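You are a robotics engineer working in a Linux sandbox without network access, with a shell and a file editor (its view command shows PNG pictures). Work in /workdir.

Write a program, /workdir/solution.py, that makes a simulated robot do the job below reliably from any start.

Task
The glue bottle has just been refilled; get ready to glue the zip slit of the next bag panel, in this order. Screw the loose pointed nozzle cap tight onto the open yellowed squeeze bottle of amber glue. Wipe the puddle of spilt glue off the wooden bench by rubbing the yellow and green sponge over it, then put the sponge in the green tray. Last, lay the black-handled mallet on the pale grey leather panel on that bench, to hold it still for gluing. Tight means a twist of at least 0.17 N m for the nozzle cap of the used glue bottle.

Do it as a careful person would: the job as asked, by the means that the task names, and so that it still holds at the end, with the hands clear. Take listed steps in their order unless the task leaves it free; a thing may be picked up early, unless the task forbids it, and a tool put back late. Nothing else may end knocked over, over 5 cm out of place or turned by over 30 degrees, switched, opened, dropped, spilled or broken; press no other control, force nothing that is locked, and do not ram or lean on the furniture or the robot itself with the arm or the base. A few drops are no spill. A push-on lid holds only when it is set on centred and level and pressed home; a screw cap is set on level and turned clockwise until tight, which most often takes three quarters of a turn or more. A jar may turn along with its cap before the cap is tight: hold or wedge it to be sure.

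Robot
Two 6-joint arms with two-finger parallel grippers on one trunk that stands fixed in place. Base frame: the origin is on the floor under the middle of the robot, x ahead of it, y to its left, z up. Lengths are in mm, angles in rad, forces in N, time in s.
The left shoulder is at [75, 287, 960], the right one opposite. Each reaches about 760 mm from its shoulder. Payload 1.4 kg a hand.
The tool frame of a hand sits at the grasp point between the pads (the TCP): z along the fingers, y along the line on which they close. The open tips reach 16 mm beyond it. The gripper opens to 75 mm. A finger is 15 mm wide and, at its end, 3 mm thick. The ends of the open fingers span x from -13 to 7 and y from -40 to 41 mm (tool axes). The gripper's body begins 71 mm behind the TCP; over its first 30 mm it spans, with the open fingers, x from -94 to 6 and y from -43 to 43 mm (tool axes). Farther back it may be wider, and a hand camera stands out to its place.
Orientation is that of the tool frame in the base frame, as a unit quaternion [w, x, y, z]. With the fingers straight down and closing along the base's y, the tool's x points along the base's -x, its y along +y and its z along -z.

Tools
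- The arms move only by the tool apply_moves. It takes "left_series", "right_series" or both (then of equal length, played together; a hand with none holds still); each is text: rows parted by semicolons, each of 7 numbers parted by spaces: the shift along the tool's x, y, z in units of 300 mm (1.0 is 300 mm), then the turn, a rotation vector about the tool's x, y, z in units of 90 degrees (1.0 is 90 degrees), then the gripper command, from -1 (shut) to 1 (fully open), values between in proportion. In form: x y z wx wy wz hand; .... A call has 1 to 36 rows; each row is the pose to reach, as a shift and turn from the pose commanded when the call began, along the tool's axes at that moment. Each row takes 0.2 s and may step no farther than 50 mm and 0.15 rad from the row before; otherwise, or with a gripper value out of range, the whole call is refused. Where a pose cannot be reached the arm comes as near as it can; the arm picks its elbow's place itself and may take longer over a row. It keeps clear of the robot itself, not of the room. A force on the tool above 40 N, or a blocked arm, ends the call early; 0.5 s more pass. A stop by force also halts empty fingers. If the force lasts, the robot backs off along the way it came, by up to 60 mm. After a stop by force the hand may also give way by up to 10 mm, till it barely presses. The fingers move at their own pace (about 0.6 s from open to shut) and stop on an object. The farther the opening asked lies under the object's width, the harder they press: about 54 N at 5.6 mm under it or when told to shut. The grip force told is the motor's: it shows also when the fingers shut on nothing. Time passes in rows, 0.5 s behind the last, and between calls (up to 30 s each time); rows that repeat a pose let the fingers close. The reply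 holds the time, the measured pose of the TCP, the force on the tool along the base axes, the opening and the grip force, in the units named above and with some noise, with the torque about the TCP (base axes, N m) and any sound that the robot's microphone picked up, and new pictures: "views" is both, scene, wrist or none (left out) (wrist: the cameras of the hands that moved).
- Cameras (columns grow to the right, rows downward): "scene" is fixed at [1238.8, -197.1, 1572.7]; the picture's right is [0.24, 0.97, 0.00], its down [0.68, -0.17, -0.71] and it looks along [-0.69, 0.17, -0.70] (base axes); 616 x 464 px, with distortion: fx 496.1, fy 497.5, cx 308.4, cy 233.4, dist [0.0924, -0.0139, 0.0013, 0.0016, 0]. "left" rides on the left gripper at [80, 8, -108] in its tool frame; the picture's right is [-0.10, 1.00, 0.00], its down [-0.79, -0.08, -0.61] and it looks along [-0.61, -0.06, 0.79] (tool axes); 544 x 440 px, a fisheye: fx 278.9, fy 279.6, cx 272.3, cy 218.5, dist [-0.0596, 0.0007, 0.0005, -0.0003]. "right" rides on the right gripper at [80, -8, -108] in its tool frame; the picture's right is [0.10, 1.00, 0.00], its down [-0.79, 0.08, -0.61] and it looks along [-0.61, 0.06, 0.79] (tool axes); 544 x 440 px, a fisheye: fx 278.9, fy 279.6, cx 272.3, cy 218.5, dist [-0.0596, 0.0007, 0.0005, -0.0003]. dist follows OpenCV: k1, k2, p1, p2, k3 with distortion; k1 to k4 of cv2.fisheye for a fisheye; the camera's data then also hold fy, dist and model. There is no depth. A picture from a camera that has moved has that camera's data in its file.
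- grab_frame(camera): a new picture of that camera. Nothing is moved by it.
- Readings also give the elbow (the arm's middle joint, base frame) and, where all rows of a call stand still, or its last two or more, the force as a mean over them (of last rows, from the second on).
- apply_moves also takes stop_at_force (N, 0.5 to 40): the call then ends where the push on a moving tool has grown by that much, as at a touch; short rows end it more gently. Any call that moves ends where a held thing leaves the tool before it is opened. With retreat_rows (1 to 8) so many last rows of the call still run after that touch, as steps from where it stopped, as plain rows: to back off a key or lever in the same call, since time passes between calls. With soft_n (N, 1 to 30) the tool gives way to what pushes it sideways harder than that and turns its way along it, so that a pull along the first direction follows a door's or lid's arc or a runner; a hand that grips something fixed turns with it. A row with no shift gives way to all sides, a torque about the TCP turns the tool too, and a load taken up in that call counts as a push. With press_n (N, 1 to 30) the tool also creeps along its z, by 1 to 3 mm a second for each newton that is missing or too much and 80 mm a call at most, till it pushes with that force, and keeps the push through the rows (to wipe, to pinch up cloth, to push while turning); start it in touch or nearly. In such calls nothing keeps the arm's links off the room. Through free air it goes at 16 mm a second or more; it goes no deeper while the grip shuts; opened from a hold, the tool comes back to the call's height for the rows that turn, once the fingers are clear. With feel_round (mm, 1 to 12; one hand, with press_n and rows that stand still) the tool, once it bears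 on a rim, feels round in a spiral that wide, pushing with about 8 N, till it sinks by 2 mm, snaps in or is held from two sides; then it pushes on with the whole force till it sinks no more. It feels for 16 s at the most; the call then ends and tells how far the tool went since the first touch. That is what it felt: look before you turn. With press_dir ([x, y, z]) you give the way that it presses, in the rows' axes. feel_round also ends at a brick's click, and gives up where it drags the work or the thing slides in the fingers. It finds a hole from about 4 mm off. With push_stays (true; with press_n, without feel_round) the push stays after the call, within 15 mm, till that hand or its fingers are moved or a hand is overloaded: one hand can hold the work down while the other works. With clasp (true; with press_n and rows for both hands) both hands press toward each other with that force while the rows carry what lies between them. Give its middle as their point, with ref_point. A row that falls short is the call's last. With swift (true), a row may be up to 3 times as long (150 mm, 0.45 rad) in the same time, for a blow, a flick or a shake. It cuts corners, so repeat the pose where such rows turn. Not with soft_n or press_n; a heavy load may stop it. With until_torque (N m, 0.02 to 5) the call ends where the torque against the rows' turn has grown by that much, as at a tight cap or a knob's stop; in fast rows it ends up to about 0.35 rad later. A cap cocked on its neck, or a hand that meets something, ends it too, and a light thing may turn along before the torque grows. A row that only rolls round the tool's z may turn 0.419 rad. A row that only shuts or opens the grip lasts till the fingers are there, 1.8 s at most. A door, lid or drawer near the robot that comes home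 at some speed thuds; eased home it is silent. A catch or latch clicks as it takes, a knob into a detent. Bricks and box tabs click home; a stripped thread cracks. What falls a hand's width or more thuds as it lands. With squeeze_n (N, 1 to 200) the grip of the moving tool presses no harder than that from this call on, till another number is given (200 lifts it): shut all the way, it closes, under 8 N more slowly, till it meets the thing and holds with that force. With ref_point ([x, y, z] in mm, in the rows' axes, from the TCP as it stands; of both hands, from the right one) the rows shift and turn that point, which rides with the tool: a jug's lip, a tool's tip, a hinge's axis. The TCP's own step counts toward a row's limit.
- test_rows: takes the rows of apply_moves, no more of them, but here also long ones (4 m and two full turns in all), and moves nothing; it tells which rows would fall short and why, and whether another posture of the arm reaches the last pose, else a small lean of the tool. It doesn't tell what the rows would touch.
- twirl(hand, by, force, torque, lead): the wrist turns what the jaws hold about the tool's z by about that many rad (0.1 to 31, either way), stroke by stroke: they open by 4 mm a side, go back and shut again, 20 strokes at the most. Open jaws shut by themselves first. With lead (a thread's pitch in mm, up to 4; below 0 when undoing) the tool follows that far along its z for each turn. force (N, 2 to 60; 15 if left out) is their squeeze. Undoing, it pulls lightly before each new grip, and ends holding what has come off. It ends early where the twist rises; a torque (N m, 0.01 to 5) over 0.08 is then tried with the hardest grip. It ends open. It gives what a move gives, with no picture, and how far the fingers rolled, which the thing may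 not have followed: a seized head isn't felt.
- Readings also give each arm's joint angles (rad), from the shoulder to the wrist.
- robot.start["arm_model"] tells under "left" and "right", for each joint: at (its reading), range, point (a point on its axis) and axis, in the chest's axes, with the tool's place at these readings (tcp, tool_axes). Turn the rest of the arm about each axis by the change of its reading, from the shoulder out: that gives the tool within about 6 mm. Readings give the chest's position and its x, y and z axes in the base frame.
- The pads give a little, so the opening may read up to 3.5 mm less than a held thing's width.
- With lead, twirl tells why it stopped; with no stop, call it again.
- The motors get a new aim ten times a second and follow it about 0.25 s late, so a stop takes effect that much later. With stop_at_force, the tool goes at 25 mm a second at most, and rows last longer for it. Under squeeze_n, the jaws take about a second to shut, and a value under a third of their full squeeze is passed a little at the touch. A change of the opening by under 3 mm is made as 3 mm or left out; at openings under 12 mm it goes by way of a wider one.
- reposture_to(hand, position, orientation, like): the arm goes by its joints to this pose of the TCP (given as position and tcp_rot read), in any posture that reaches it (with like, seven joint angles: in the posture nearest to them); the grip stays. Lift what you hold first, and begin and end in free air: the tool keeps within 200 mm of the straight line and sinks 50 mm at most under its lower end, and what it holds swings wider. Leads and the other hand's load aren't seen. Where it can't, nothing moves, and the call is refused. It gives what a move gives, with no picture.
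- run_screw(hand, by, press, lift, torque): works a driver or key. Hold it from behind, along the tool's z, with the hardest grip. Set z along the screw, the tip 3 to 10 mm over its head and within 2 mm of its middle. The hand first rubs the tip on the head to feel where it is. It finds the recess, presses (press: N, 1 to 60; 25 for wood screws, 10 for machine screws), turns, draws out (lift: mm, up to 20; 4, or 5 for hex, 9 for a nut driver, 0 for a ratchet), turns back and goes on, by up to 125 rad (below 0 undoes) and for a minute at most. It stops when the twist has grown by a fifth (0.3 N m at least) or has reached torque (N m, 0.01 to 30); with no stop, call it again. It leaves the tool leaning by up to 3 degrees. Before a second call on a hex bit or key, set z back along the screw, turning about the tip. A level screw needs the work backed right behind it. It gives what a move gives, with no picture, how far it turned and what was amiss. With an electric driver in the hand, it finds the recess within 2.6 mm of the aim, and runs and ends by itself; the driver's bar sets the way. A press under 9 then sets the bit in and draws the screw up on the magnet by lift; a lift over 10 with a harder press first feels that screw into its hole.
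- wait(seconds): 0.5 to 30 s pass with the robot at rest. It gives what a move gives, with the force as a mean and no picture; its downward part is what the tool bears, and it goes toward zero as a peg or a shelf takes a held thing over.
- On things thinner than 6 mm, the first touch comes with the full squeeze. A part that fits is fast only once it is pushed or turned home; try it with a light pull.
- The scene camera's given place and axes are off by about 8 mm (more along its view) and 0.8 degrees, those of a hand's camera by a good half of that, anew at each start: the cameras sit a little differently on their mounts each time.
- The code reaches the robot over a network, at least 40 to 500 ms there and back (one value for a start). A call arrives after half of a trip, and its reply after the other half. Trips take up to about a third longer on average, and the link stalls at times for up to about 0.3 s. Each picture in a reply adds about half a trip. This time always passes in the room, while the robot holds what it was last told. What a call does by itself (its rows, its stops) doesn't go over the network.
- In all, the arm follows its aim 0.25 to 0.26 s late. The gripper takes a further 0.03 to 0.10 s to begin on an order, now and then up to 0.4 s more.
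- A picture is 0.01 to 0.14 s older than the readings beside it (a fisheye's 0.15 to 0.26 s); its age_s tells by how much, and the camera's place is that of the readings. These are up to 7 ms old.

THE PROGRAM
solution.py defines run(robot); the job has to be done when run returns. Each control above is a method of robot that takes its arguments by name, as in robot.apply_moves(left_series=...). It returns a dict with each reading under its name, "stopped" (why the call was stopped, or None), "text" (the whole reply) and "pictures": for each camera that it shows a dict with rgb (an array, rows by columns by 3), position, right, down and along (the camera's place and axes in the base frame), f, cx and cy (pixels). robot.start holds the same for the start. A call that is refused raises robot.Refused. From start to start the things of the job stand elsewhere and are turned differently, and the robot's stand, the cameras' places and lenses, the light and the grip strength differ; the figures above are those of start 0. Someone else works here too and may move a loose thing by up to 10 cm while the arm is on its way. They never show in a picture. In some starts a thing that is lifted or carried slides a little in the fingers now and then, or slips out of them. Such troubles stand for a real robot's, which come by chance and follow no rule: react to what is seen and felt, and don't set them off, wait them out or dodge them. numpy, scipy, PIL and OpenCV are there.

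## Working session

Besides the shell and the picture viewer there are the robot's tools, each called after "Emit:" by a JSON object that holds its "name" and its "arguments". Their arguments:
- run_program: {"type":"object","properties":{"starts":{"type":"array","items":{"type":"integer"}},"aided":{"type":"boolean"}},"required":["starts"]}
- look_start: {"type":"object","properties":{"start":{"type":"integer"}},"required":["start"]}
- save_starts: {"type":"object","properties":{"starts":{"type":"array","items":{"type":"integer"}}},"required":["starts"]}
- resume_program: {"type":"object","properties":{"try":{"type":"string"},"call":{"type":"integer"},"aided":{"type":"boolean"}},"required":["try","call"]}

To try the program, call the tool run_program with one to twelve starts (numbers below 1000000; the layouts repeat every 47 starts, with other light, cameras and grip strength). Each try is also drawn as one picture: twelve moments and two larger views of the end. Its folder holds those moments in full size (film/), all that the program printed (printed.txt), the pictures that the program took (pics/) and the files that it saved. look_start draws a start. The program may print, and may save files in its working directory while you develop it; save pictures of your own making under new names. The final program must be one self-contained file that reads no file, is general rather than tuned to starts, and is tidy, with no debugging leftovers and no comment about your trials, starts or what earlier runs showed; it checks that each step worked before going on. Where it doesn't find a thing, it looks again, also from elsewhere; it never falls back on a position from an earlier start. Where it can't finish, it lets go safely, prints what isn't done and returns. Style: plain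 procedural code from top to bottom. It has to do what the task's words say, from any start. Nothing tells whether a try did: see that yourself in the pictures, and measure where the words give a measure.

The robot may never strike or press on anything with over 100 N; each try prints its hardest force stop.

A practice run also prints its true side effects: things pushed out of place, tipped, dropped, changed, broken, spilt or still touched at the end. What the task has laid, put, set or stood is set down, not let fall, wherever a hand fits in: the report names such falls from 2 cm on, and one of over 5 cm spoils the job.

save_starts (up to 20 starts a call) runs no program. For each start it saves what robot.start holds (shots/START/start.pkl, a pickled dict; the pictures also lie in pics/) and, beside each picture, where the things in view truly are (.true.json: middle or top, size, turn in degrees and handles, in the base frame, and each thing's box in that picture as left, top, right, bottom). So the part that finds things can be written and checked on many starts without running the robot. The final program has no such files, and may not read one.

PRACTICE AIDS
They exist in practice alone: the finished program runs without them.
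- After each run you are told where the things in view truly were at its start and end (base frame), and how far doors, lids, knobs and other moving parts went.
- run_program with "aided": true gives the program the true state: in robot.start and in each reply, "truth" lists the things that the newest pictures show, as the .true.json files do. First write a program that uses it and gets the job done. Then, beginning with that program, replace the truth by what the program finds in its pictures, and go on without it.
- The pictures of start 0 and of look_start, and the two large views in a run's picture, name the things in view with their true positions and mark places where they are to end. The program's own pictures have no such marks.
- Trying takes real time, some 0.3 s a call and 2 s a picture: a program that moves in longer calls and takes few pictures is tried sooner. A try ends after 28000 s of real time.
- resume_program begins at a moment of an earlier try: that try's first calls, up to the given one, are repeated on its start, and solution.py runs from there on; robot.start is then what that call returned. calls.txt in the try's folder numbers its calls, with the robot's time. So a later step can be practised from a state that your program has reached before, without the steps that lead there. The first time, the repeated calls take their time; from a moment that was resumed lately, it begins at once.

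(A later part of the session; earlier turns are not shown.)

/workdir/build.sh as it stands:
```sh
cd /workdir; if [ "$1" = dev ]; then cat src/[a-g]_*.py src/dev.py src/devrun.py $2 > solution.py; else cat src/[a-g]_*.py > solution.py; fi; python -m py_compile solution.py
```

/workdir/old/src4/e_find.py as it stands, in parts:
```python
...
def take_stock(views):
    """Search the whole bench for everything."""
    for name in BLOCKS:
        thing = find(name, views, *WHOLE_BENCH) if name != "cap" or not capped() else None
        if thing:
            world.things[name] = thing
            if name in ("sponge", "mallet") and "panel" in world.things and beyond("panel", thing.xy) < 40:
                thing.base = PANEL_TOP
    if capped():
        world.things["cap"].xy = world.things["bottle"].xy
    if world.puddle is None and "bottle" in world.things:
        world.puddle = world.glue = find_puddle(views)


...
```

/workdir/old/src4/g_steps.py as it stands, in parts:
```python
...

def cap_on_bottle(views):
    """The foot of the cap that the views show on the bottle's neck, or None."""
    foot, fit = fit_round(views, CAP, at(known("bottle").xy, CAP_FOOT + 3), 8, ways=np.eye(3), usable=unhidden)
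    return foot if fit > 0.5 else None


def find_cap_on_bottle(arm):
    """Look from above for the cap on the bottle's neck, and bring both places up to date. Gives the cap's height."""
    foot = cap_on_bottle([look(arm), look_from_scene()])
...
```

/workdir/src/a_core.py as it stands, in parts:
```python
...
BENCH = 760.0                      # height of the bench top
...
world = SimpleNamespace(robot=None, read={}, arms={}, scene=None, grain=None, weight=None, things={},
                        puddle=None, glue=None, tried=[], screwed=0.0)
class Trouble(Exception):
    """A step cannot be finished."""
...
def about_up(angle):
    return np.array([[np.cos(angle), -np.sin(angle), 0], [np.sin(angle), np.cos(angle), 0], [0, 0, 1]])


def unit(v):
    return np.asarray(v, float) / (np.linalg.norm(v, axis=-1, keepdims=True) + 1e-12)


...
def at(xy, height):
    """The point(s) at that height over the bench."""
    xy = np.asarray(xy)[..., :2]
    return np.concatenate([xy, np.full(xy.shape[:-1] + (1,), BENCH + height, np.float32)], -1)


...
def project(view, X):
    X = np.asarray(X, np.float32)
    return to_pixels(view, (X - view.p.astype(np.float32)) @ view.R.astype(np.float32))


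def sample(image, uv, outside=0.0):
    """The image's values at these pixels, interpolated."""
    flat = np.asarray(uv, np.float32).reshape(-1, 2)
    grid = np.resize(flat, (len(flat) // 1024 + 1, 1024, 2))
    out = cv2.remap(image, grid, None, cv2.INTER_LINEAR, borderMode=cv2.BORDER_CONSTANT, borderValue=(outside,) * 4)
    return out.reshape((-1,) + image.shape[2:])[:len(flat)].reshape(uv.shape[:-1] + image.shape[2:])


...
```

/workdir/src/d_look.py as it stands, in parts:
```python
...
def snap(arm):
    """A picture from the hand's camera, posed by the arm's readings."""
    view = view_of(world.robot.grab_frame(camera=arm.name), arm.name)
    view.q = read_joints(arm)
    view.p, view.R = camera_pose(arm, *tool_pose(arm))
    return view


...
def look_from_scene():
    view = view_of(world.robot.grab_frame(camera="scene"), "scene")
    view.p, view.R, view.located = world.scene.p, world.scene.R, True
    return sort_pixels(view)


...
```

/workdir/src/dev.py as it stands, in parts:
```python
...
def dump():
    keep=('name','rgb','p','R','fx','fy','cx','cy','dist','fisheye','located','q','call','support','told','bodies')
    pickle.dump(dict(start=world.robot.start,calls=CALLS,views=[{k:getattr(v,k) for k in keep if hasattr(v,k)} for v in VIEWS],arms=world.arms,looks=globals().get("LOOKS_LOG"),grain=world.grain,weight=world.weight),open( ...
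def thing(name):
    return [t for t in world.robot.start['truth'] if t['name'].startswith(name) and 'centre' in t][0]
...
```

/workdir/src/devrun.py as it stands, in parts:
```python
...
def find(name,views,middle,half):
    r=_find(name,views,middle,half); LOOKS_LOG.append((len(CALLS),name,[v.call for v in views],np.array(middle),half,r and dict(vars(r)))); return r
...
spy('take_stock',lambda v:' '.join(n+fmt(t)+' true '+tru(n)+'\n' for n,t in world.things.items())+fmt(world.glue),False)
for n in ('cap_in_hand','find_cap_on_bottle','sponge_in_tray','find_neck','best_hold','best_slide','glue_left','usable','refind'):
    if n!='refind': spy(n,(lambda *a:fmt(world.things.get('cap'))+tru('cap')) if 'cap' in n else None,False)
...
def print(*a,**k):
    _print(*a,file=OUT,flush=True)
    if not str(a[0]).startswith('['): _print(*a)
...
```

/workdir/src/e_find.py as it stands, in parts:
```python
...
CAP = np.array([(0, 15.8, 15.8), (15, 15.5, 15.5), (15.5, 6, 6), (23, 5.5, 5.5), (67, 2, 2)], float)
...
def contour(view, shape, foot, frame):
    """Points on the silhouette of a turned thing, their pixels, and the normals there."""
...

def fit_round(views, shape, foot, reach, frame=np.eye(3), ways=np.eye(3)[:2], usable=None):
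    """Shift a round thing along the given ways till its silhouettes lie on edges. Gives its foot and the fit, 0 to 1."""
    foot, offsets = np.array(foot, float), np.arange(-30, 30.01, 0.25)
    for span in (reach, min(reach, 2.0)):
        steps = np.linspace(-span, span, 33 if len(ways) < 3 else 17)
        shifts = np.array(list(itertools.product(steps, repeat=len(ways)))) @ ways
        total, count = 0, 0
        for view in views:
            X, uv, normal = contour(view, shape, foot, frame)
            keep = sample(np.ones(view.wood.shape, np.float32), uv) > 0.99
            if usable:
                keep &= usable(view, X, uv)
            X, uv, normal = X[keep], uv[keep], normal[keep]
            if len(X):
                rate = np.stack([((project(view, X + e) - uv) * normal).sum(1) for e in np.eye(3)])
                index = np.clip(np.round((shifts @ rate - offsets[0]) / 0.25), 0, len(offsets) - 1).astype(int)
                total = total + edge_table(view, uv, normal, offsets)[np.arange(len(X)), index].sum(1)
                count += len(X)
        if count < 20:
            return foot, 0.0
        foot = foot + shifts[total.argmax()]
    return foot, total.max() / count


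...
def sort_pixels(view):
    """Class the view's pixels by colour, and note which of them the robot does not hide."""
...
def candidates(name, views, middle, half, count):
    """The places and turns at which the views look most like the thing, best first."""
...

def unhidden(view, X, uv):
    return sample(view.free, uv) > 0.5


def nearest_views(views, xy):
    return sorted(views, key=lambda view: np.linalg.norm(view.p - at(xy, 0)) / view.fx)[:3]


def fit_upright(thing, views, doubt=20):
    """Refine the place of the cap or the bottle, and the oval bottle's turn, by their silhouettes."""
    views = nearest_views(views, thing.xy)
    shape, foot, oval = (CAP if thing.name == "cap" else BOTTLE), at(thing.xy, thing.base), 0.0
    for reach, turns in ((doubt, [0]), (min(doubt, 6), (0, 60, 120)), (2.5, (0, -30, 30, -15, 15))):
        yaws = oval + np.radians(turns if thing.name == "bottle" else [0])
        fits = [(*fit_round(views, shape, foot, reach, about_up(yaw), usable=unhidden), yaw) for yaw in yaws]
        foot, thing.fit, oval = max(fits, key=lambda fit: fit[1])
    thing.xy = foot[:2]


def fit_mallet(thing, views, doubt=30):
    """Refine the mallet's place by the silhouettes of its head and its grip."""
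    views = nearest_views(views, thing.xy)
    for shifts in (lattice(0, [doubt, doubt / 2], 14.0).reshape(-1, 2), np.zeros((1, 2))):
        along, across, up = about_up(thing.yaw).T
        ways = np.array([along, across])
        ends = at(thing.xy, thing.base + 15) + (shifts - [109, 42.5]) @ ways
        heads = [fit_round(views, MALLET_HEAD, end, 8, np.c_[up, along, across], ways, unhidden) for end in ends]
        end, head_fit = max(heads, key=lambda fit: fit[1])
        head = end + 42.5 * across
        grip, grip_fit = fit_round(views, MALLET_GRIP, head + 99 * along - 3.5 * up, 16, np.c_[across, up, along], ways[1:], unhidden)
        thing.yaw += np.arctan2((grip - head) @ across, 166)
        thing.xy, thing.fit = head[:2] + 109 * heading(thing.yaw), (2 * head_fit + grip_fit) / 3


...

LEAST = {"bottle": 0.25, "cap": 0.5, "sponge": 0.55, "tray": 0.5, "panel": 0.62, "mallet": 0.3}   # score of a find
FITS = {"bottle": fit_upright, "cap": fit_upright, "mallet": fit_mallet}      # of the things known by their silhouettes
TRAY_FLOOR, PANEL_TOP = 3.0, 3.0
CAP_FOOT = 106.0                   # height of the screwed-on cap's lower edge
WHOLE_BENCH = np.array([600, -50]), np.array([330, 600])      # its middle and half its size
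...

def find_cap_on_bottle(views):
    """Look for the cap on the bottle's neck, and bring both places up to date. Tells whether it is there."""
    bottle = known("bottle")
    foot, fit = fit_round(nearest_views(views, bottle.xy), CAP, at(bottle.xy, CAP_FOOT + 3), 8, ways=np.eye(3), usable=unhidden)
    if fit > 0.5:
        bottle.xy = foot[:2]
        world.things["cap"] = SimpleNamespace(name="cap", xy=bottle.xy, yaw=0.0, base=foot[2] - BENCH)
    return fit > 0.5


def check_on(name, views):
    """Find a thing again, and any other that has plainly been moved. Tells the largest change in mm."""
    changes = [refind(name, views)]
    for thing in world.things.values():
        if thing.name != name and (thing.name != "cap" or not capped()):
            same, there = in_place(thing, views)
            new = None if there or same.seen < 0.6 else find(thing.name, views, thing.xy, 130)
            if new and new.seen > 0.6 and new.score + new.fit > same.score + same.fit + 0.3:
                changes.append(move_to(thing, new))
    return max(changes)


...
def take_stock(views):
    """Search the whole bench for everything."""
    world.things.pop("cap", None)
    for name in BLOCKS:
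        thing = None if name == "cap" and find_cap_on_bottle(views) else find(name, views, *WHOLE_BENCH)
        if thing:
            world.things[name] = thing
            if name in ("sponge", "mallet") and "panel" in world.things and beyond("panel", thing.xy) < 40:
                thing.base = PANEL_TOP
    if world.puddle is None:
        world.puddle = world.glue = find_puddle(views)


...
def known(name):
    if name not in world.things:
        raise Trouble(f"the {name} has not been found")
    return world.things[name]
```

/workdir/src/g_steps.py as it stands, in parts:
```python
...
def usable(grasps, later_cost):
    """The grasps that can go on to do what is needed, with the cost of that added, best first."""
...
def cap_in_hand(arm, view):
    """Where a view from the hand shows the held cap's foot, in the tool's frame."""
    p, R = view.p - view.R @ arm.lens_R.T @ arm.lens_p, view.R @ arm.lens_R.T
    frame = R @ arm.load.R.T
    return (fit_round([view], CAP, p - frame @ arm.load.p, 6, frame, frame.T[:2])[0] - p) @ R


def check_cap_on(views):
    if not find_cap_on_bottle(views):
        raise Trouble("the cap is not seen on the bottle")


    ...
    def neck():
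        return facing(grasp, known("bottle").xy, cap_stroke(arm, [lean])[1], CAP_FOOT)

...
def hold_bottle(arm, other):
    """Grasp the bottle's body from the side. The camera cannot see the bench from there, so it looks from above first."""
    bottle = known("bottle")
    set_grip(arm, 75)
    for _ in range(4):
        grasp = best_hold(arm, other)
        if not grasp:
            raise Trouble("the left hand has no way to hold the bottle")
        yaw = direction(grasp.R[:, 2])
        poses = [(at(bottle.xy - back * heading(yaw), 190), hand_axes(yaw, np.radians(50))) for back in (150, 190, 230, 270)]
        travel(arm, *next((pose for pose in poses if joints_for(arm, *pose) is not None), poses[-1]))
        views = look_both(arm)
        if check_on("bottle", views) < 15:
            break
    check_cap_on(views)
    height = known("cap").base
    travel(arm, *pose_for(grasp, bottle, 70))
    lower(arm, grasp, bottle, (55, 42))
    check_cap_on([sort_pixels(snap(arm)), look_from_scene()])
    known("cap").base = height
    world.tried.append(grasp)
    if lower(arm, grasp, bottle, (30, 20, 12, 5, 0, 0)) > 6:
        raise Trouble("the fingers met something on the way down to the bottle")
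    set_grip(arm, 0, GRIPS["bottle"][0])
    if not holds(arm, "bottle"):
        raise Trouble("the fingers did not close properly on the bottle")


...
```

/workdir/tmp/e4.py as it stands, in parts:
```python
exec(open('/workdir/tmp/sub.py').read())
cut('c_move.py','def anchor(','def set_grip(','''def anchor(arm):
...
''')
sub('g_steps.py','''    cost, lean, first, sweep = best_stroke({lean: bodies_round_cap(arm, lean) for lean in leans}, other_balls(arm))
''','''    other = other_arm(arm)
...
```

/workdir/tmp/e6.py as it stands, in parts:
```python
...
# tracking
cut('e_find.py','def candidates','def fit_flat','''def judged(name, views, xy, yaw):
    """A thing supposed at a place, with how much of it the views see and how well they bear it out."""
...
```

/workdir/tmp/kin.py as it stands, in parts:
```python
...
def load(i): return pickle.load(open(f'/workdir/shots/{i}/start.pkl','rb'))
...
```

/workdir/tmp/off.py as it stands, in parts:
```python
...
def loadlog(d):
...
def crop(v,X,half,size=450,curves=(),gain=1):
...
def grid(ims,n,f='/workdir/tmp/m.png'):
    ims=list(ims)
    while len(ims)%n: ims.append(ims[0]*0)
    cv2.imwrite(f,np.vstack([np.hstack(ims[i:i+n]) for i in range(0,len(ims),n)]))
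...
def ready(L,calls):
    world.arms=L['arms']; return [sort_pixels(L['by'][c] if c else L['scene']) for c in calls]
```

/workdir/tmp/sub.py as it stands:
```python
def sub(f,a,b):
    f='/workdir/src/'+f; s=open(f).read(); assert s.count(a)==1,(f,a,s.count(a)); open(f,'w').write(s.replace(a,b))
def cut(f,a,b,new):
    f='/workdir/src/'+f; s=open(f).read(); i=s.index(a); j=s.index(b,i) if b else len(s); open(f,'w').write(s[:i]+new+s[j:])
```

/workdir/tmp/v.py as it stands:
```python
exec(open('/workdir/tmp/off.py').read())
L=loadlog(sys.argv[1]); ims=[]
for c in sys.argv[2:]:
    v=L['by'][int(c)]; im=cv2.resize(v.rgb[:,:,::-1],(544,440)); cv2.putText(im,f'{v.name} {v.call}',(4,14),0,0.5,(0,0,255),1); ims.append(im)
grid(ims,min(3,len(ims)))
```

```bash
cd /workdir && cat tmp/off.py; python tmp/v.py 034_start306 3 5 7 9 11 13 2>&1 | tail -3
```

```text
import pickle,sys,glob,numpy as np,cv2
np.set_printoptions(precision=2,suppress=True,linewidth=170)
for f in sorted(glob.glob('/workdir/src/[a-g]_*.py')): exec(compile(open(f).read(),f,'exec'))
def loadlog(d):
    L=pickle.load(open(f'/workdir/runs/{d}/log.pkl','rb')); V=[]
    for v in L['views']:
        pic=dict(rgb=v['rgb'],position=v['p'],right=v['R'][:,0],down=v['R'][:,1],along=v['R'][:,2],f=v['fx'],fy=v['fy'],cx=v['cx'],cy=v['cy'],dist=v['dist'],model='fisheye' if v['fisheye'] else 'radial')
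        w=make_view(pic,v['name'])
        for k in v:
            if k!='rgb': setattr(w,k,v[k])
        V.append(w)
    L['V']=V; L['by']={v.call:v for v in V if v.call>0}; L['scene']=[v for v in V if v.name=='scene'][0]
    return L
def ring(xy,r,h,n=60):
    a=np.linspace(0,2*np.pi,n); return at(np.asarray(xy)+r*np.c_[np.cos(a),np.sin(a)],h)
def crop(v,X,half,size=450,curves=(),gain=1):
    c=project(v,np.array(X,float)); s=size/(2*half)
    M=np.array([[s,0,size/2-s*c[0]],[0,s,size/2-s*c[1]]],np.float32)
    im=cv2.warpAffine(v.rgb[:,:,::-1].copy(),M,(size,size),flags=cv2.INTER_CUBIC)
    if gain!=1: im=np.clip((im.astype(np.float32)-np.median(im,(0,1)))*gain+128,0,255).astype(np.uint8)
    for cu in curves:
        for u in project(v,cu)@M[:,:2].T+M[:,2]: cv2.circle(im,(int(u[0]*8),int(u[1]*8)),8,(255,0,0),-1,cv2.LINE_AA,3)
    cv2.putText(im,f'{v.name} {v.call}',(4,14),0,0.5,(0,0,255),1)
    return im
def grid(ims,n,f='/workdir/tmp/m.png'):
    ims=list(ims)
    while len(ims)%n: ims.append(ims[0]*0)
    cv2.imwrite(f,np.vstack([np.hstack(ims[i:i+n]) for i in range(0,len(ims),n)]))
def truth(L,name):
    return [t for t in L['start']['truth'] if t['name'].startswith(name) and 'centre' in t][0]
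def state(L,call):
    world.read.update(L['start'])
    for c in L['calls'][:call]: world.read.update(c[2])
    world.arms=L['arms']
def bodies(L):
    for v in L['V']:
        if not hasattr(v,'bodies'):
            state(L,v.call); v.bodies={a.name:(read_joints(a),hand_balls(a,opening(a))) for a in world.arms.values()}
    state(L,len(L['calls']))
NM=dict(bottle='used',cap='nozz',sponge='spon',tray='tray',panel='top pan',mallet='two')
def true_at(L,call,n):
    for r in [c[2] for c in L['calls'][:call][::-1]]+[L['start']]:
        for t in r.get('truth',[]):
            if t['name'].startswith(NM[n]) and 'centre' in t: return t
def to_map(L):
    P={}
    for c,n,vs,mid,half,r in L['looks']:
        if c==12 and r and n in ('bottle','cap','sponge','tray') and true_at(L,0 if n!='tray' else 12,n): P[n]=(complex(*true_at(L,12,n)['centre'][:2]),complex(*r['xy']))
    a,b=np.array(list(P.values())).T; k=((b-b.mean())@np.conj(a-a.mean()))/(abs(a-a.mean())**2).sum()
    f=lambda xy:(lambda z:np.array([z.real,z.imag]))(k*(complex(*xy[:2])-a.mean())+b.mean())
    return f,np.angle(k),abs(k)
def ready(L,calls):
    world.arms=L['arms']; return [sort_pixels(L['by'][c] if c else L['scene']) for c in calls]
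    v=L['by'][int(c)]; im=cv2.resize(v.rgb[:,:,::-1],(544,440)); cv2.putText(im,f'{v.name} {v.call}',(4,14),0,0.5,(0,0,255),1); ims.append(im)
      ~~~~~~~^^^^^^^^
KeyError: 3
```

```bash
cd /workdir && cat > tmp/t80.py <<'E'
exec(open('/workdir/tmp/off.py').read())
ims=[]
L=loadlog('034_start306'); print([(v.name,v.call) for v in L['V']][:12])
V=ready(L,[v.call for v in L['V'][:9] if v.located or v.name=='scene'][:9])
xy=np.array([337.2,-166.1])
for v in nearest_views(V,xy)+[V[0]]:
    foot=at([330.3,-169.3],104)
    ims.append(crop(v,at(xy,120),70,330,[contour(v,CAP,foot,np.eye(3))[0]]))
L=loadlog('034_start299')
V=ready(L,[53,54,58,59]); xy=np.array([431.9,-142.8])
for v in V:
    ims.append(crop(v,at(xy,120),110 if v.fisheye else 40,330,[contour(v,CAP,at(xy,108),np.eye(3))[0]]))
    print(v.name,fit_round([v],CAP,at(xy,109),8,ways=np.eye(3),usable=unhidden))
grid(ims,4)
E
python tmp/t80.py
```

```text
[('left', 0), ('right', 0), ('scene', 0), ('left', 2), ('left', 4), ('left', 6), ('right', 8), ('right', 10), ('right', 12), ('left', 16), ('scene', 17), ('left', 25)]
left (array([ 433.9, -145.3,  867. ]), np.float32(0.65297025))
scene (array([ 426.4, -149.8,  863. ]), np.float32(0.8190422))
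left (array([ 438.15, -142.3 ,  874.5 ]), np.float32(0.4300905))
scene (array([ 430.65, -144.3 ,  867.5 ]), np.float32(0.82495886))
```

View /workdir/tmp/m.png

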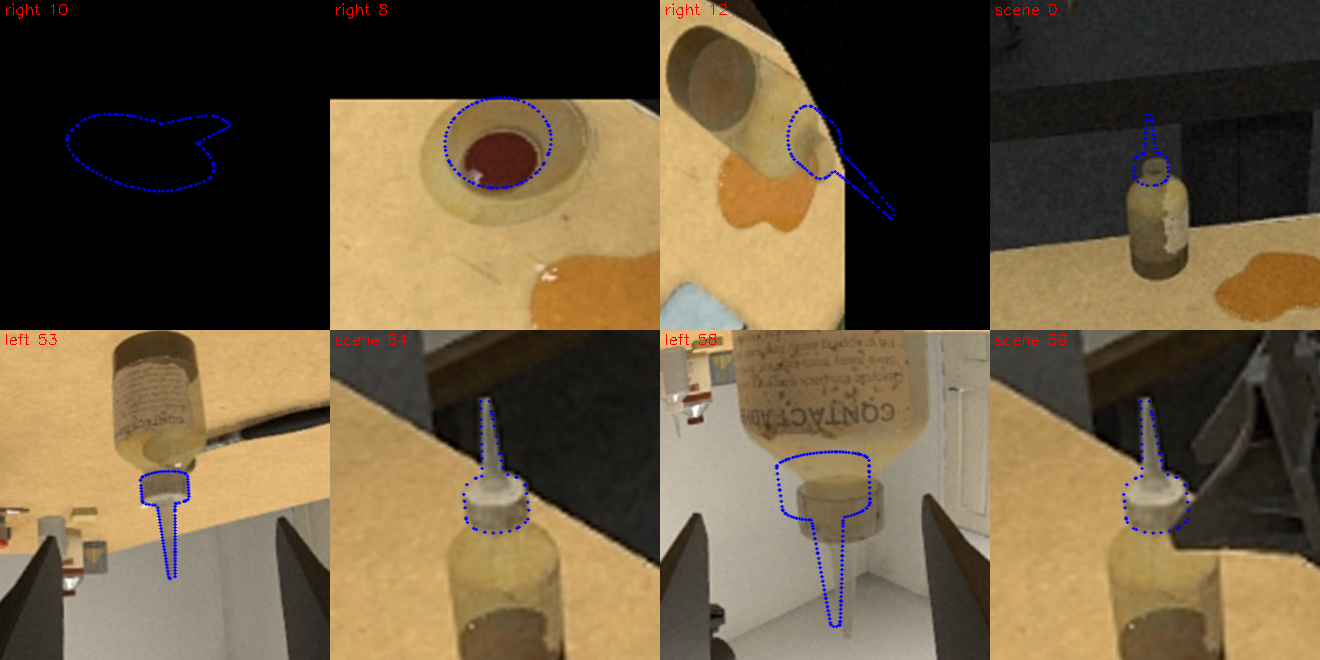

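```bash
cd /workdir && cat > tmp/t81.py <<'E'
exec(open('/workdir/tmp/off.py').read())
import re,os
rows=[]
for d in sorted(glob.glob('/workdir/runs/0[23]*/out.txt')):
    run_=d.split('/')[-2]
    if run_<'027' or run_[:3] in('030','031'): continue
    T=open(d).read()
    m=re.search(r'bottleP\(\[ *([-\d.]+) +([-\d.]+) *\]',T); neck=re.search(r'\[(\d+)\] find_neck',T)
    if not m or not neck: continue
    xy0=np.array([float(m[1]),float(m[2])]); neck=int(neck[1])
    on=[(int(a),np.array([float(b),float(c)])) for a,b,c in re.findall(r'\[(\d+)\] find_cap_on_bottle  -> True P\(\[ *([-\d.]+) +([-\d.]+) *\]',T) if int(a)>neck]
    if not on: continue
    L=loadlog(run_); world.arms=L['arms']
    for v in L['V']:
        if v.call==0 and v.name!='scene': continue
        if not hasattr(v,'bodies'): continue
        if v.call<=22: xy,present=xy0,0
        elif v.call>neck+5: xy,present=min(on,key=lambda o:abs(o[0]-v.call))[1],1
        else: continue
        if present and min(abs(o[0]-v.call) for o in on)>12: continue
        sort_pixels(v)
        X,uv,n=contour(v,CAP,at(xy,109),np.eye(3))
        share=unhidden(v,X,uv).mean()
        if share<0.3: continue
        foot,fit=fit_round([v],CAP,at(xy,109),8,ways=np.eye(3),usable=unhidden)
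        ray=unit(at(xy,130)-v.p)
        rows.append((run_,v.call,v.name,v.located,present,share,fit,-ray[2],np.linalg.norm(at(xy,130)-v.p),foot-at(xy,109)))
pickle.dump(rows,open('/workdir/tmp/rows81.pkl','wb'))
E
time python tmp/t81.py; python - <<'E'
import pickle,numpy as np
R=pickle.load(open('/workdir/tmp/rows81.pkl','rb'))
for sc in (1,0):
  for pr in (0,1):
    for lo,hi in((0.3,0.7),(0.7,0.9),(0.9,1.1)):
      f=np.array([r[6] for r in R if (r[2]=='scene')==sc and r[4]==pr and lo<=r[5]<hi])
      if len(f): print('scene' if sc else 'hand',pr,lo,len(f),np.percentile(f,[0,2,10,50,90,98,100]).round(2))
for r in R:
    if r[5]>0.7 and ((r[4]==0 and r[6]>0.56) or (r[4]==1 and r[6]<0.56)): print(r[:5],np.round(r[5:9],2),r[9])
E
```

```text
scene 0 0.3 4 [0.   0.   0.   0.   0.36 0.48 0.51]
scene 0 0.9 62 [0.27 0.28 0.3  0.4  0.49 0.52 0.54]
scene 1 0.3 12 [0.   0.   0.   0.   0.82 0.83 0.83]
scene 1 0.7 25 [0.63 0.64 0.67 0.84 0.87 0.89 0.9 ]
scene 1 0.9 118 [0.63 0.64 0.68 0.78 0.85 0.87 0.88]
hand 0 0.3 27 [0.   0.   0.37 0.51 0.58 0.61 0.62]
hand 0 0.7 14 [0.27 0.27 0.28 0.41 0.47 0.47 0.47]
hand 0 0.9 82 [0.23 0.25 0.28 0.35 0.43 0.48 0.5 ]
hand 1 0.3 11 [0.   0.04 0.18 0.54 0.74 0.78 0.79]
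hand 1 0.7 35 [0.53 0.53 0.7  0.75 0.77 0.78 0.78]
hand 1 0.9 124 [0.41 0.45 0.6  0.72 0.78 0.79 0.79]
('029_start257', 156, 'left', True, 1) [8.4000e-01 5.4000e-01 1.1000e-01 3.2939e+02] [-2.    7.   -2.75]
('032_start303', 156, 'left', True, 1) [1.0000e+00 4.6000e-01 7.0000e-02 4.7368e+02] [ 0.25 -5.5  -3.5 ]
('032_start303', 160, 'left', True, 1) [1.0000e+00 4.1000e-01 1.0000e-02 4.6699e+02] [-7.5  -5.   -5.75]
('033_start375', 185, 'left', True, 1) [7.3000e-01 5.3000e-01 4.0000e-02 3.8982e+02] [  1.  -10.   -7.5]
('034_start299', 58, 'left', False, 1) [  1.     0.43  -0.38 150.29] [6.25 0.5  5.5 ]
('034_start299', 87, 'left', False, 1) [  1.     0.41  -0.38 150.57] [ 1.   -1.25  2.5 ]
real	0m25.743s
user	0m39.399s
sys	0m1.862s
```

```bash
cd /workdir && grep -h -o "check_on [a-z]* .*-> [0-9.]*" runs/03[2-4]*/out.txt | awk '{print $NF,$2}' | sort -n -r | head -12; grep -H "check_on" runs/03[2-4]*/out.txt | awk '{for(i=1;i<=NF;i++) if($i=="->" && $(i+1)>9) print}' | cut -c1-250
```

```text
10.07 bottle
9.42 panel
7.54 bottle
6.51 bottle
6.35 mallet
6.32 mallet
5.52 mallet
5.03 bottle
2.67 bottle
2.64 bottle
2.06 mallet
1.88 mallet
runs/033_start375/out.txt:[263] check_on panel [view(right,True), view(scene,True)] -> 9.42 pan=0.91 bot!0.22/0.39 tra=0.74 | pan:0.91/1.00 bot:0.42/0.72 now P([695.4 -16.1] 73 b0 s0.89 f1.00 v0.97) true  
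runs/034_start306/out.txt:[65] check_on bottle [view(left,True), view(scene,True)] -> 10.07 bot=0.32/0.70 tra=0.59 pan=0.85 spo=0.81 mal=0.61/0.66 | bot:0.37/0.70 now P([ 335.8 -167.7] 0 b0 s0.33 f0.75 v0.94) true  
```

```bash
cd /workdir && cat src/hook1.py src/hook2.py; cat tmp/sub.py; cp -r src old/src6
```

```text
def mode():
    b=np.array([t for t in world.robot.start['truth'] if t['name'].startswith('used') and 'centre' in t][0]['centre'][:2])
    M={(508,-322):('cock',7),(447,-188):('cock',13),(434,-238):('cock',20),(454,-116):('drop',0),(482,-109):('drop',1),(378,-188):('drop',2)}
    return M[min(M,key=lambda k:np.linalg.norm(b-k))]
_fn=find_neck
def find_neck(arm,place):
    m,v=mode()
    T=turn([0,np.radians(-v),0]); arm.load.R=T@arm.load.R; arm.load.p=T@arm.load.p
    return _fn(arm,place)
def drop(arm):
    n=arm.load.name; w=arm.load.width
    say('DROP',n,armstate(arm),tru(n)); arm.load=None; arm.burden=0; set_grip(arm,w); note(world.robot.wait(seconds=2)); say(world.read['text'][-200:]); note(world.robot.grab_frame(camera='scene')); say('  ->',tru(n))
    note(world.robot.wait(seconds=5)); note(world.robot.grab_frame(camera='scene')); say('  ->',tru(n)); go_to_lookout(arm)
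def _run(robot):
    world.robot=robot; take_stock(survey()); m,v=mode(); say('MODE',m,v); L,R=world.arms['left'],world.arms['right']
    try:
        if m=='cock': tighten_cap()
        else:
            pick_up(R,cap_grasps(R,[14]),[]); rise(R,(32,70,70)[v])
            if v==2:
                p,Q=tool_pose(R); travel(R,p+[0,-20,70],Q)
            drop(R)
    except Trouble as t:
        print(t); free_hands()
    hold_sponge(L,lambda g:0)
    if v in (1,13): travel(L,*pose_for(L.load,facing(L.load,world.glue.mean(0),0),110))
    drop(L)
    pick_up(R,mallet_lifts(),mallet_slides()); R.burden=4; rise(R)
    if v in (1,13,2): 
        pl=best_rest(R,R.load,rests_on_panel())[0]
        if pl: travel(R,*pose_for(R.load,pl,70))
    drop(R)
    look_round()
def brief(o): return {k:v for k,v in o.items() if k not in('pictures','truth') and not k.startswith(('left_','right_','chest')) and k!='text'},[l for l in o['text'].split('\n') if not l.startswith(('left_','right_','chest','time','taken'))]
def _run(robot):
    world.robot=robot; start=robot.start; note(start)
    world.arms = {name: make_arm(name, start) for name in ("left", "right")}
    R=world.arms['right']; go_to_lookout(R,0)
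    rows='; '.join('0 %.3f 0 0 0 0 1'%(k*0.1) for k in range(1,10))
    print('T1',brief(robot.test_rows(right_series=rows)))
    print('T2',brief(robot.test_rows(right_series='0 0.01 0 0 0 0 1')))
    print('T3',brief(robot.test_rows(right_series='0 0 0 0 0 2 1; 0 0 0 0 0 0 1;0 0 0 0 0 -2 1')))
    def rp(p,Q):
        x,y,z,w=Rotation.from_matrix(Q).as_quat()
        o=note(robot.reposture_to(hand='right',position=[float(c) for c in p],orientation=[w,x,y,z],like=world.read['right_joint angles'])); print('RP',brief(o)); print('  gap',pose_gap(*read_pose(R),p,Q))
    print('before',pose_gap(*read_pose(R),*R.aim),world.read['time_s'])
    rp(*R.aim); rp(*read_pose(R)); R.aim=read_pose(R)
    for d in ([30,0,0],[-30,0,0],[0,0,0]):
        play(R,[(R.aim[0]+d,R.aim[1])]*3); print('play',pose_gap(*read_pose(R),*R.aim))
    p,Q=R.aim
    o=note(robot.apply_moves(right_series=rows)); print('A',brief(o),read_pose(R)[0]-p)
    try: rp(*read_pose(R))
    except robot.Refused as e: print('refused',e)
    try: rp(p,Q)
    except robot.Refused as e: print('refused',e)
    R.aim=(p,Q)
    for d in ([30,0,0],[-30,0,0]):
        play(R,[(R.aim[0]+d,R.aim[1])]*3); print('play',pose_gap(*read_pose(R),*R.aim))
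def sub(f,a,b):
    f='/workdir/src/'+f; s=open(f).read(); assert s.count(a)==1,(f,a,s.count(a)); open(f,'w').write(s.replace(a,b))
def cut(f,a,b,new):
    f='/workdir/src/'+f; s=open(f).read(); i=s.index(a); j=s.index(b,i) if b else len(s); open(f,'w').write(s[:i]+new+s[j:])
```

```bash
cd /workdir && cat > tmp/ed.py <<'E'
exec(open('/workdir/tmp/sub.py').read())
sub('e_find.py','''def fit_round(views, shape, foot, reach, frame=np.eye(3), ways=np.eye(3)[:2], usable=None):
    """Shift a round thing along the given ways till its silhouettes lie on edges. Gives its foot and the fit, 0 to 1."""''',
'''def unhidden(view, uv):
    return sample(view.free, uv) > 0.9


def fit_round(views, shape, foot, reach, frame=np.eye(3), ways=np.eye(3)[:2]):
    """Shift a round thing along these ways till its silhouettes lie on edges. Gives its foot and the fit, 0 to 1."""''')
sub('e_find.py','''            keep = sample(np.ones(view.wood.shape, np.float32), uv) > 0.99
            if usable:
                keep &= usable(view, X, uv)
''','''            keep = unhidden(view, uv)
''')
cut('e_find.py','def unhidden(view, X, uv):','def fit_upright','''def nearest_views(views, xy):
    """The three views that show a place most finely; those in which it is hidden come last."""
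    def coarseness(view):
        shown = unhidden(view, project(view, [at(xy, height) for height in (0, 40, 80)])).mean()
        return np.linalg.norm(view.p - at(xy, 0)) / view.fx / (shown + 0.01)

    return sorted(views, key=coarseness)[:3]


''')
sub('e_find.py','about_up(yaw), usable=unhidden)','about_up(yaw))')
sub('e_find.py','ways, unhidden) for end','ways) for end')
sub('e_find.py','ways[1:], unhidden)','ways[1:])')
cut('e_find.py','def find_cap_on_bottle','def check_on','''def cap_on_bottle(views):
    """Whether a view that has the bottle's neck in plain sight shows the cap's outline there."""
    foot = at(known("bottle").xy, CAP_FOOT + 3)
    return any(fit_round([view], CAP, foot, 8, ways=np.eye(3))[1] > 0.58 for view in views
               if unhidden(view, contour(view, CAP, foot, np.eye(3))[1]).mean() > 0.7)


''')
sub('e_find.py','''        thing = None if name == "cap" and find_cap_on_bottle(views) else find(name, views, *WHOLE_BENCH)
''','''        thing = find(name, views, *WHOLE_BENCH)
''')
sub('e_find.py','''                thing.base = PANEL_TOP
    if world.puddle''','''                thing.base = PANEL_TOP
    if "cap" not in world.things and cap_on_bottle(views):
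        world.things["cap"] = SimpleNamespace(name="cap", xy=known("bottle").xy, yaw=0.0, base=CAP_FOOT)
    if world.puddle''')
sub('g_steps.py','''    frame = R @ arm.load.R.T
''','''    frame, view = R @ arm.load.R.T, copy.copy(view)
    view.free = np.ones_like(view.light)
''')
sub('g_steps.py','''    if not find_cap_on_bottle(views):
        raise Trouble("the cap is not seen on the bottle")
''','''    if not cap_on_bottle(views):
        raise Trouble("the cap is not seen on the bottle")


def centre_on_cap(views):
    """Refine the capped bottle's place by the cap's outline. Tells the cap's height."""
    check_cap_on(views)
    foot = fit_round(views, CAP, at(known("bottle").xy, CAP_FOOT + 3), 8, ways=np.eye(3))[0]
    known("bottle").xy = known("cap").xy = foot[:2]
    return foot[2] - BENCH
''')
sub('g_steps.py','''    check_cap_on(views)
    height = known("cap").base
''','''    known("cap").base = centre_on_cap(views)
''')
sub('g_steps.py','''    check_cap_on([sort_pixels(snap(arm)), look_from_scene()])
    known("cap").base = height
''','''    centre_on_cap([sort_pixels(snap(arm)), look_from_scene()])
''')
sub('devrun.py',"'find_cap_on_bottle',","'cap_on_bottle','centre_on_cap',")
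E
python tmp/ed.py; sh build.sh dev
cat > tmp/t82.py <<'E'
exec(open('/workdir/tmp/off.py').read())
import re
# re-run take_stock on surveys; compare with close-up places
for d in sorted(glob.glob('/workdir/runs/03[2-9]*/out.txt')):
    run_=d.split('/')[-2]; T=open(d).read()
    L=loadlog(run_); world.arms=L['arms']; world.things={}; world.puddle=1
    V=[sort_pixels(v) for v in L['V'] if v.call<=12 and (v.name=='scene' or v.located)]
    take_stock(V); out=[]
    for n in ('bottle','cap','sponge','tray','panel','mallet'):
        old=re.search(n+r'P\(\[ *([-\d.]+) +([-\d.]+) *\]',T); new=re.search(r'check_on '+n+r' .*? now P\(\[ *([-\d.]+) +([-\d.]+) *\]',T)
        if not new or n not in world.things: out.append(n+' -'); continue
        g=lambda m:np.array([float(m[1]),float(m[2])]); t=world.things[n]
        out.append('%s %.1f>%.1f %.2f/%.2f'%(n[:3],np.linalg.norm(g(old)-g(new)),np.linalg.norm(t.xy-g(new)),t.score,t.fit))
    print(run_,' | '.join(out),world.things['cap'].base)
    for m in re.finditer(r'\[(\d+)\] take_stock',T):
        c=int(m[1])
        if c>12:
            V=[sort_pixels(v) for v in L['V'] if c-14<v.call<=c and v.located]
            take_stock(V); print('   again',c,len(V),{n:(t.xy.round(),t.base) for n,t in world.things.items() if n in('cap','bottle')})
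E
time python tmp/t82.py
```

```text
032_start294 bot 0.5>0.5 0.46/0.71 | cap 0.7>0.7 0.75/0.63 | spo 0.0>0.0 0.92/1.00 | tra 0.0>0.1 0.87/1.00 | pan 0.0>0.0 0.90/1.00 | mal 0.9>0.9 0.51/0.75 0.0
032_start295 bot 0.7>0.6 0.40/0.75 | cap 0.3>0.3 0.74/0.66 | spo 0.0>0.0 0.90/1.00 | tra 0.0>0.1 0.84/1.00 | pan 0.0>0.1 0.89/1.00 | mal 0.5>0.4 0.50/0.75 0.0
032_start296 bot 0.8>0.5 0.41/0.71 | cap 0.4>0.4 0.83/0.70 | sponge - | tray - | panel - | mallet - 0.0
   again 118 7 {'bottle': (array([447., -60.]), 0.0), 'cap': (array([447., -60.]), 106.0)}
   again 167 7 {'bottle': (array([448., -59.]), 0.0), 'cap': (array([448., -59.]), 106.0)}
   again 220 7 {'bottle': (array([449., -59.]), 0.0), 'cap': (array([938., 390.]), 0.0)}
   again 273 7 {'bottle': (array([450., -56.]), 0.0), 'cap': (array([450., -56.]), 106.0)}
032_start302 bot 0.7>0.6 0.42/0.67 | cap 0.8>0.3 0.77/0.69 | spo 0.0>0.0 0.95/1.00 | tra 0.0>0.1 0.89/1.00 | pan 0.0>0.0 0.92/1.00 | mal 0.2>0.2 0.51/0.70 0.0
032_start303 bot 0.2>0.2 0.42/0.77 | cap 0.4>0.4 0.72/0.69 | spo 0.0>0.0 0.87/1.00 | tra 0.0>0.0 0.85/1.00 | pan 0.0>0.1 0.90/1.00 | mal 0.5>0.3 0.50/0.78 0.0
032_start320 bot 0.5>0.2 0.41/0.76 | cap 0.3>0.2 0.81/0.64 | sponge - | tray - | panel - | mallet - 0.0
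   again 139 7 {'bottle': (array([ 426., -245.]), 0.0), 'cap': (array([ 426., -245.]), 106.0)}
   again 189 7 {'bottle': (array([ 426., -245.]), 0.0), 'cap': (array([ 426., -245.]), 106.0)}
   again 253 7 {'bottle': (array([ 427., -246.]), 0.0), 'cap': (array([830., 371.]), 0.0)}
   again 303 7 {'bottle': (array([ 426., -245.]), 0.0), 'cap': (array([ 426., -245.]), 106.0)}
033_start297 bot 0.5>0.3 0.44/0.74 | cap 0.3>0.4 0.75/0.62 | spo 0.0>0.0 0.90/1.00 | tra 0.0>0.1 0.84/1.00 | pan 0.0>0.0 0.88/1.00 | mal 0.7>0.5 0.53/0.75 0.0
033_start329 bot 0.5>0.5 0.40/0.78 | cap 0.4>0.4 0.81/0.71 | spo 0.0>0.0 0.88/1.00 | tra 0.0>0.1 0.85/1.00 | pan 0.0>0.1 0.88/1.00 | mal 1.2>1.6 0.47/0.76 0.0
033_start343 bot 0.8>0.6 0.41/0.73 | cap 0.2>0.3 0.88/0.71 | spo 0.0>0.0 0.88/1.00 | tra 0.0>0.1 0.79/1.00 | pan 0.0>0.0 0.88/1.00 | mal 1.8>1.8 0.58/0.72 0.0
033_start356 bot 0.4>0.4 0.46/0.79 | cap 0.4>0.4 0.81/0.70 | spo 0.0>0.0 0.88/1.00 | tra 0.0>0.1 0.84/1.00 | pan 0.2>0.2 0.89/1.00 | mal 0.6>0.2 0.44/0.78 0.0
   again 311 7 {'bottle': (array([ 576., -212.]), 0.0), 'cap': (array([ 576., -212.]), 106.0)}
033_start367 bot 0.2>0.2 0.41/0.76 | cap 0.3>0.1 0.86/0.64 | spo 0.0>0.1 0.90/1.00 | tra 0.0>0.1 0.84/1.00 | pan 0.0>0.1 0.89/1.00 | mal 0.3>0.7 0.49/0.73 0.0
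033_start375 bot 0.2>0.3 0.42/0.72 | cap 0.5>0.5 0.77/0.70 | spo 0.0>0.0 0.89/1.00 | tra 0.0>0.2 0.81/1.00 | pan 0.0>0.0 0.89/1.00 | mal 0.6>1.2 0.46/0.75 0.0
034_start298 bot 0.4>0.4 0.40/0.78 | cap 0.8>0.7 0.86/0.70 | spo 0.0>0.0 0.90/1.00 | tra 0.0>0.0 0.89/1.00 | pan 0.0>0.0 0.91/1.00 | mal 0.6>0.9 0.57/0.74 0.0
034_start299 bot 0.4>0.1 0.43/0.76 | cap 0.6>0.2 0.83/0.72 | spo 0.1>0.2 0.90/1.00 | tra 0.2>0.1 0.84/1.00 | pan 0.1>0.1 0.89/1.00 | mal 0.8>0.8 0.52/0.75 0.0
   again 78 7 {'bottle': (array([ 432., -143.]), 0.0), 'cap': (array([ 432., -143.]), 106.0)}
034_start300 bot 0.2>0.3 0.38/0.77 | cap 0.3>0.3 0.85/0.71 | spo 0.0>0.0 0.86/1.00 | tra 0.0>0.0 0.81/1.00 | pan 0.0>0.0 0.89/1.00 | mal 1.3>1.2 0.60/0.78 0.0
034_start301 bot 0.5>0.6 0.43/0.79 | cap 0.8>0.9 0.85/0.71 | spo 0.0>0.1 0.90/1.00 | tra 0.0>0.1 0.90/1.00 | pan 0.0>0.1 0.88/1.00 | mal 0.3>0.3 0.52/0.79 0.0
034_start305 bot 0.5>0.5 0.43/0.78 | cap 0.3>0.3 0.82/0.70 | spo 0.0>0.0 0.91/1.00 | tra 0.0>0.1 0.83/1.00 | pan 0.0>0.0 0.91/1.00 | mal 0.9>0.9 0.56/0.74 0.0
034_start306 bot 7.6>0.7 0.32/0.73 | cap 204.5>0.4 0.85/0.72 | spo 0.1>0.1 0.89/1.00 | tra 0.3>0.3 0.81/1.00 | pan 0.1>0.1 0.89/1.00 | mal 0.1>0.1 0.59/0.76 0.0
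   again 36 7 {'bottle': (array([ 337., -165.]), 0.0), 'cap': (array([ 376., -369.]), 0.0)}
   again 60 7 {'bottle': (array([ 337., -165.]), 0.0), 'cap': (array([ 376., -369.]), 0.0)}
   again 84 7 {'bottle': (array([ 337., -165.]), 0.0), 'cap': (array([ 376., -369.]), 0.0)}
real	3m5.440s
user	3m4.684s
sys	0m1.035s
```

```bash
cd /workdir && cat > tmp/t83.py <<'E'
exec(open('/workdir/tmp/off.py').read())
ims=[]
for run_,c in (('032_start296',220),('032_start320',253),('032_start320',139),('032_start296',118),('033_start356',311),('034_start299',78)):
    L=loadlog(run_); world.arms=L['arms']; world.things={}
    V=[sort_pixels(v) for v in L['V'] if c-14<v.call<=c and v.located]
    for t in candidates('cap',V,*WHOLE_BENCH,3):
        fit_upright(t,V); print(run_,t.xy.round(),'%.2f %.2f %.2f'%(t.score,t.fit,t.seen))
        if t.score>0.5 and t.fit>0.55: ims+=[crop(v,at(t.xy,20),40,220,[contour(v,CAP,at(t.xy,0),np.eye(3))[0]]) for v in nearest_views(V,t.xy)]
grid(ims,6)
E
python tmp/t83.py
```

```text
032_start296 [907. 367.] 0.56 0.41 0.90
032_start296 [938. 390.] 0.53 0.56 0.90
032_start296 [449. 160.] 0.46 0.40 0.97
032_start320 [904. 346.] 0.56 0.45 0.92
032_start320 [ 751. -290.] 0.52 0.48 0.96
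032_start320 [830. 371.] 0.53 0.61 0.92
032_start320 [892. 348.] 0.56 0.45 0.93
032_start320 [ 751. -290.] 0.54 0.47 0.96
032_start320 [931. 347.] 0.53 0.47 0.92
032_start296 [906. 396.] 0.55 0.43 0.90
032_start296 [938. 390.] 0.53 0.54 0.90
032_start296 [444. -70.] 0.47 0.40 0.97
033_start356 [ 566. -222.] 0.52 0.42 0.97
033_start356 [952. 382.] 0.52 0.52 0.94
033_start356 [445. 301.] 0.46 0.50 0.96
034_start299 [580. 152.] 0.55 0.39 0.97
034_start299 [882. 404.] 0.54 0.48 0.92
034_start299 [ 571. -304.] 0.52 0.54 0.96
```

View /workdir/tmp/m.png

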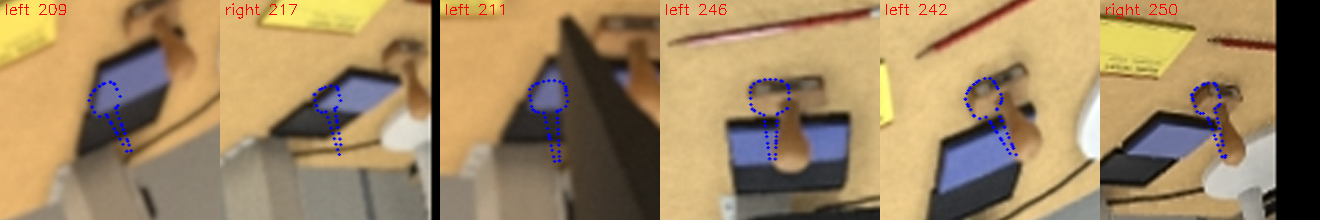

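```bash
cd /workdir && for k in cap bot spo tra pan mal; do echo -n "$k find: "; grep -h -o " $k:[0-9.]*" runs/02[7-9]*/out.txt runs/03[2-9]*/out.txt | cut -d: -f2 | grep . | sort -n | awk '{a[NR]=$1} END{print NR, a[1],a[2],a[3],a[int(NR*0.05)+1],a[int(NR/2)]}'; done;  grep -h -o " capP([^)]*)" runs/02[5-9]*/out.txt | grep -o "s0\.[0-9]* f[0-9.]*" | sort | head -5; grep -h "cap[!:]0\.[0-6]" runs/02[7-9]*/out.txt runs/03[2-9]*/out.txt | cut -c1-200 | head
```

```text
cap find: 82 0.67 0.70 0.70 0.74 0.85
bot find: 88 0.31 0.32 0.32 0.33 0.39
spo find: 62 0.81 0.82 0.83 0.83 0.87
tra find: 58 0.51 0.52 0.52 0.52 0.69
pan find: 29 0.77 0.85 0.85 0.85 0.89
mal find: 166 0.36 0.40 0.40 0.43 0.57
s0.73 f0.71
s0.74 f0.71
s0.74 f0.71
s0.76 f0.68
s0.76 f0.70
[33] check_on cap [view(right,True), view(scene,True)] -> 1.32 cap=0.58/0.72 bot=0.36/0.74 tra=0.87 pan=0.88 spo=0.93 mal=0.41/0.73 | cap:0.67/0.72 now P([ 397.7 -398.3] 0 b0) true  
```

```bash
cd /workdir && grep -h "check_on tray" runs/02[7-9]*/out.txt runs/03[2-9]*/out.txt | grep -o " tra[=!:][0-9.]*" | sort -k1.6 -n | head -5 | tr '\n' ' '; grep -h -o " trayP([^)]*)" runs/0[23]*/out.txt | grep -o "s0\.[0-9]*" | sort | head -8 | tr '\n' ' '
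cat > tmp/ed.py <<'E'
exec(open('/workdir/tmp/sub.py').read())
sub('e_find.py','"cap": 0.5, "sponge"','"cap": 0.6, "sponge"')
sub('e_find.py','if "cap" not in world.things and cap_on_bottle','if (world.screwed or "cap" not in world.things) and cap_on_bottle')
E
python tmp/ed.py; sh build.sh dev
```

```text
 tra:0.66  tra=0.66  tra:0.67  tra=0.67  tra=0.67 s0.74 s0.74 s0.74 s0.74 s0.75 s0.76 s0.76 s0.76 
```

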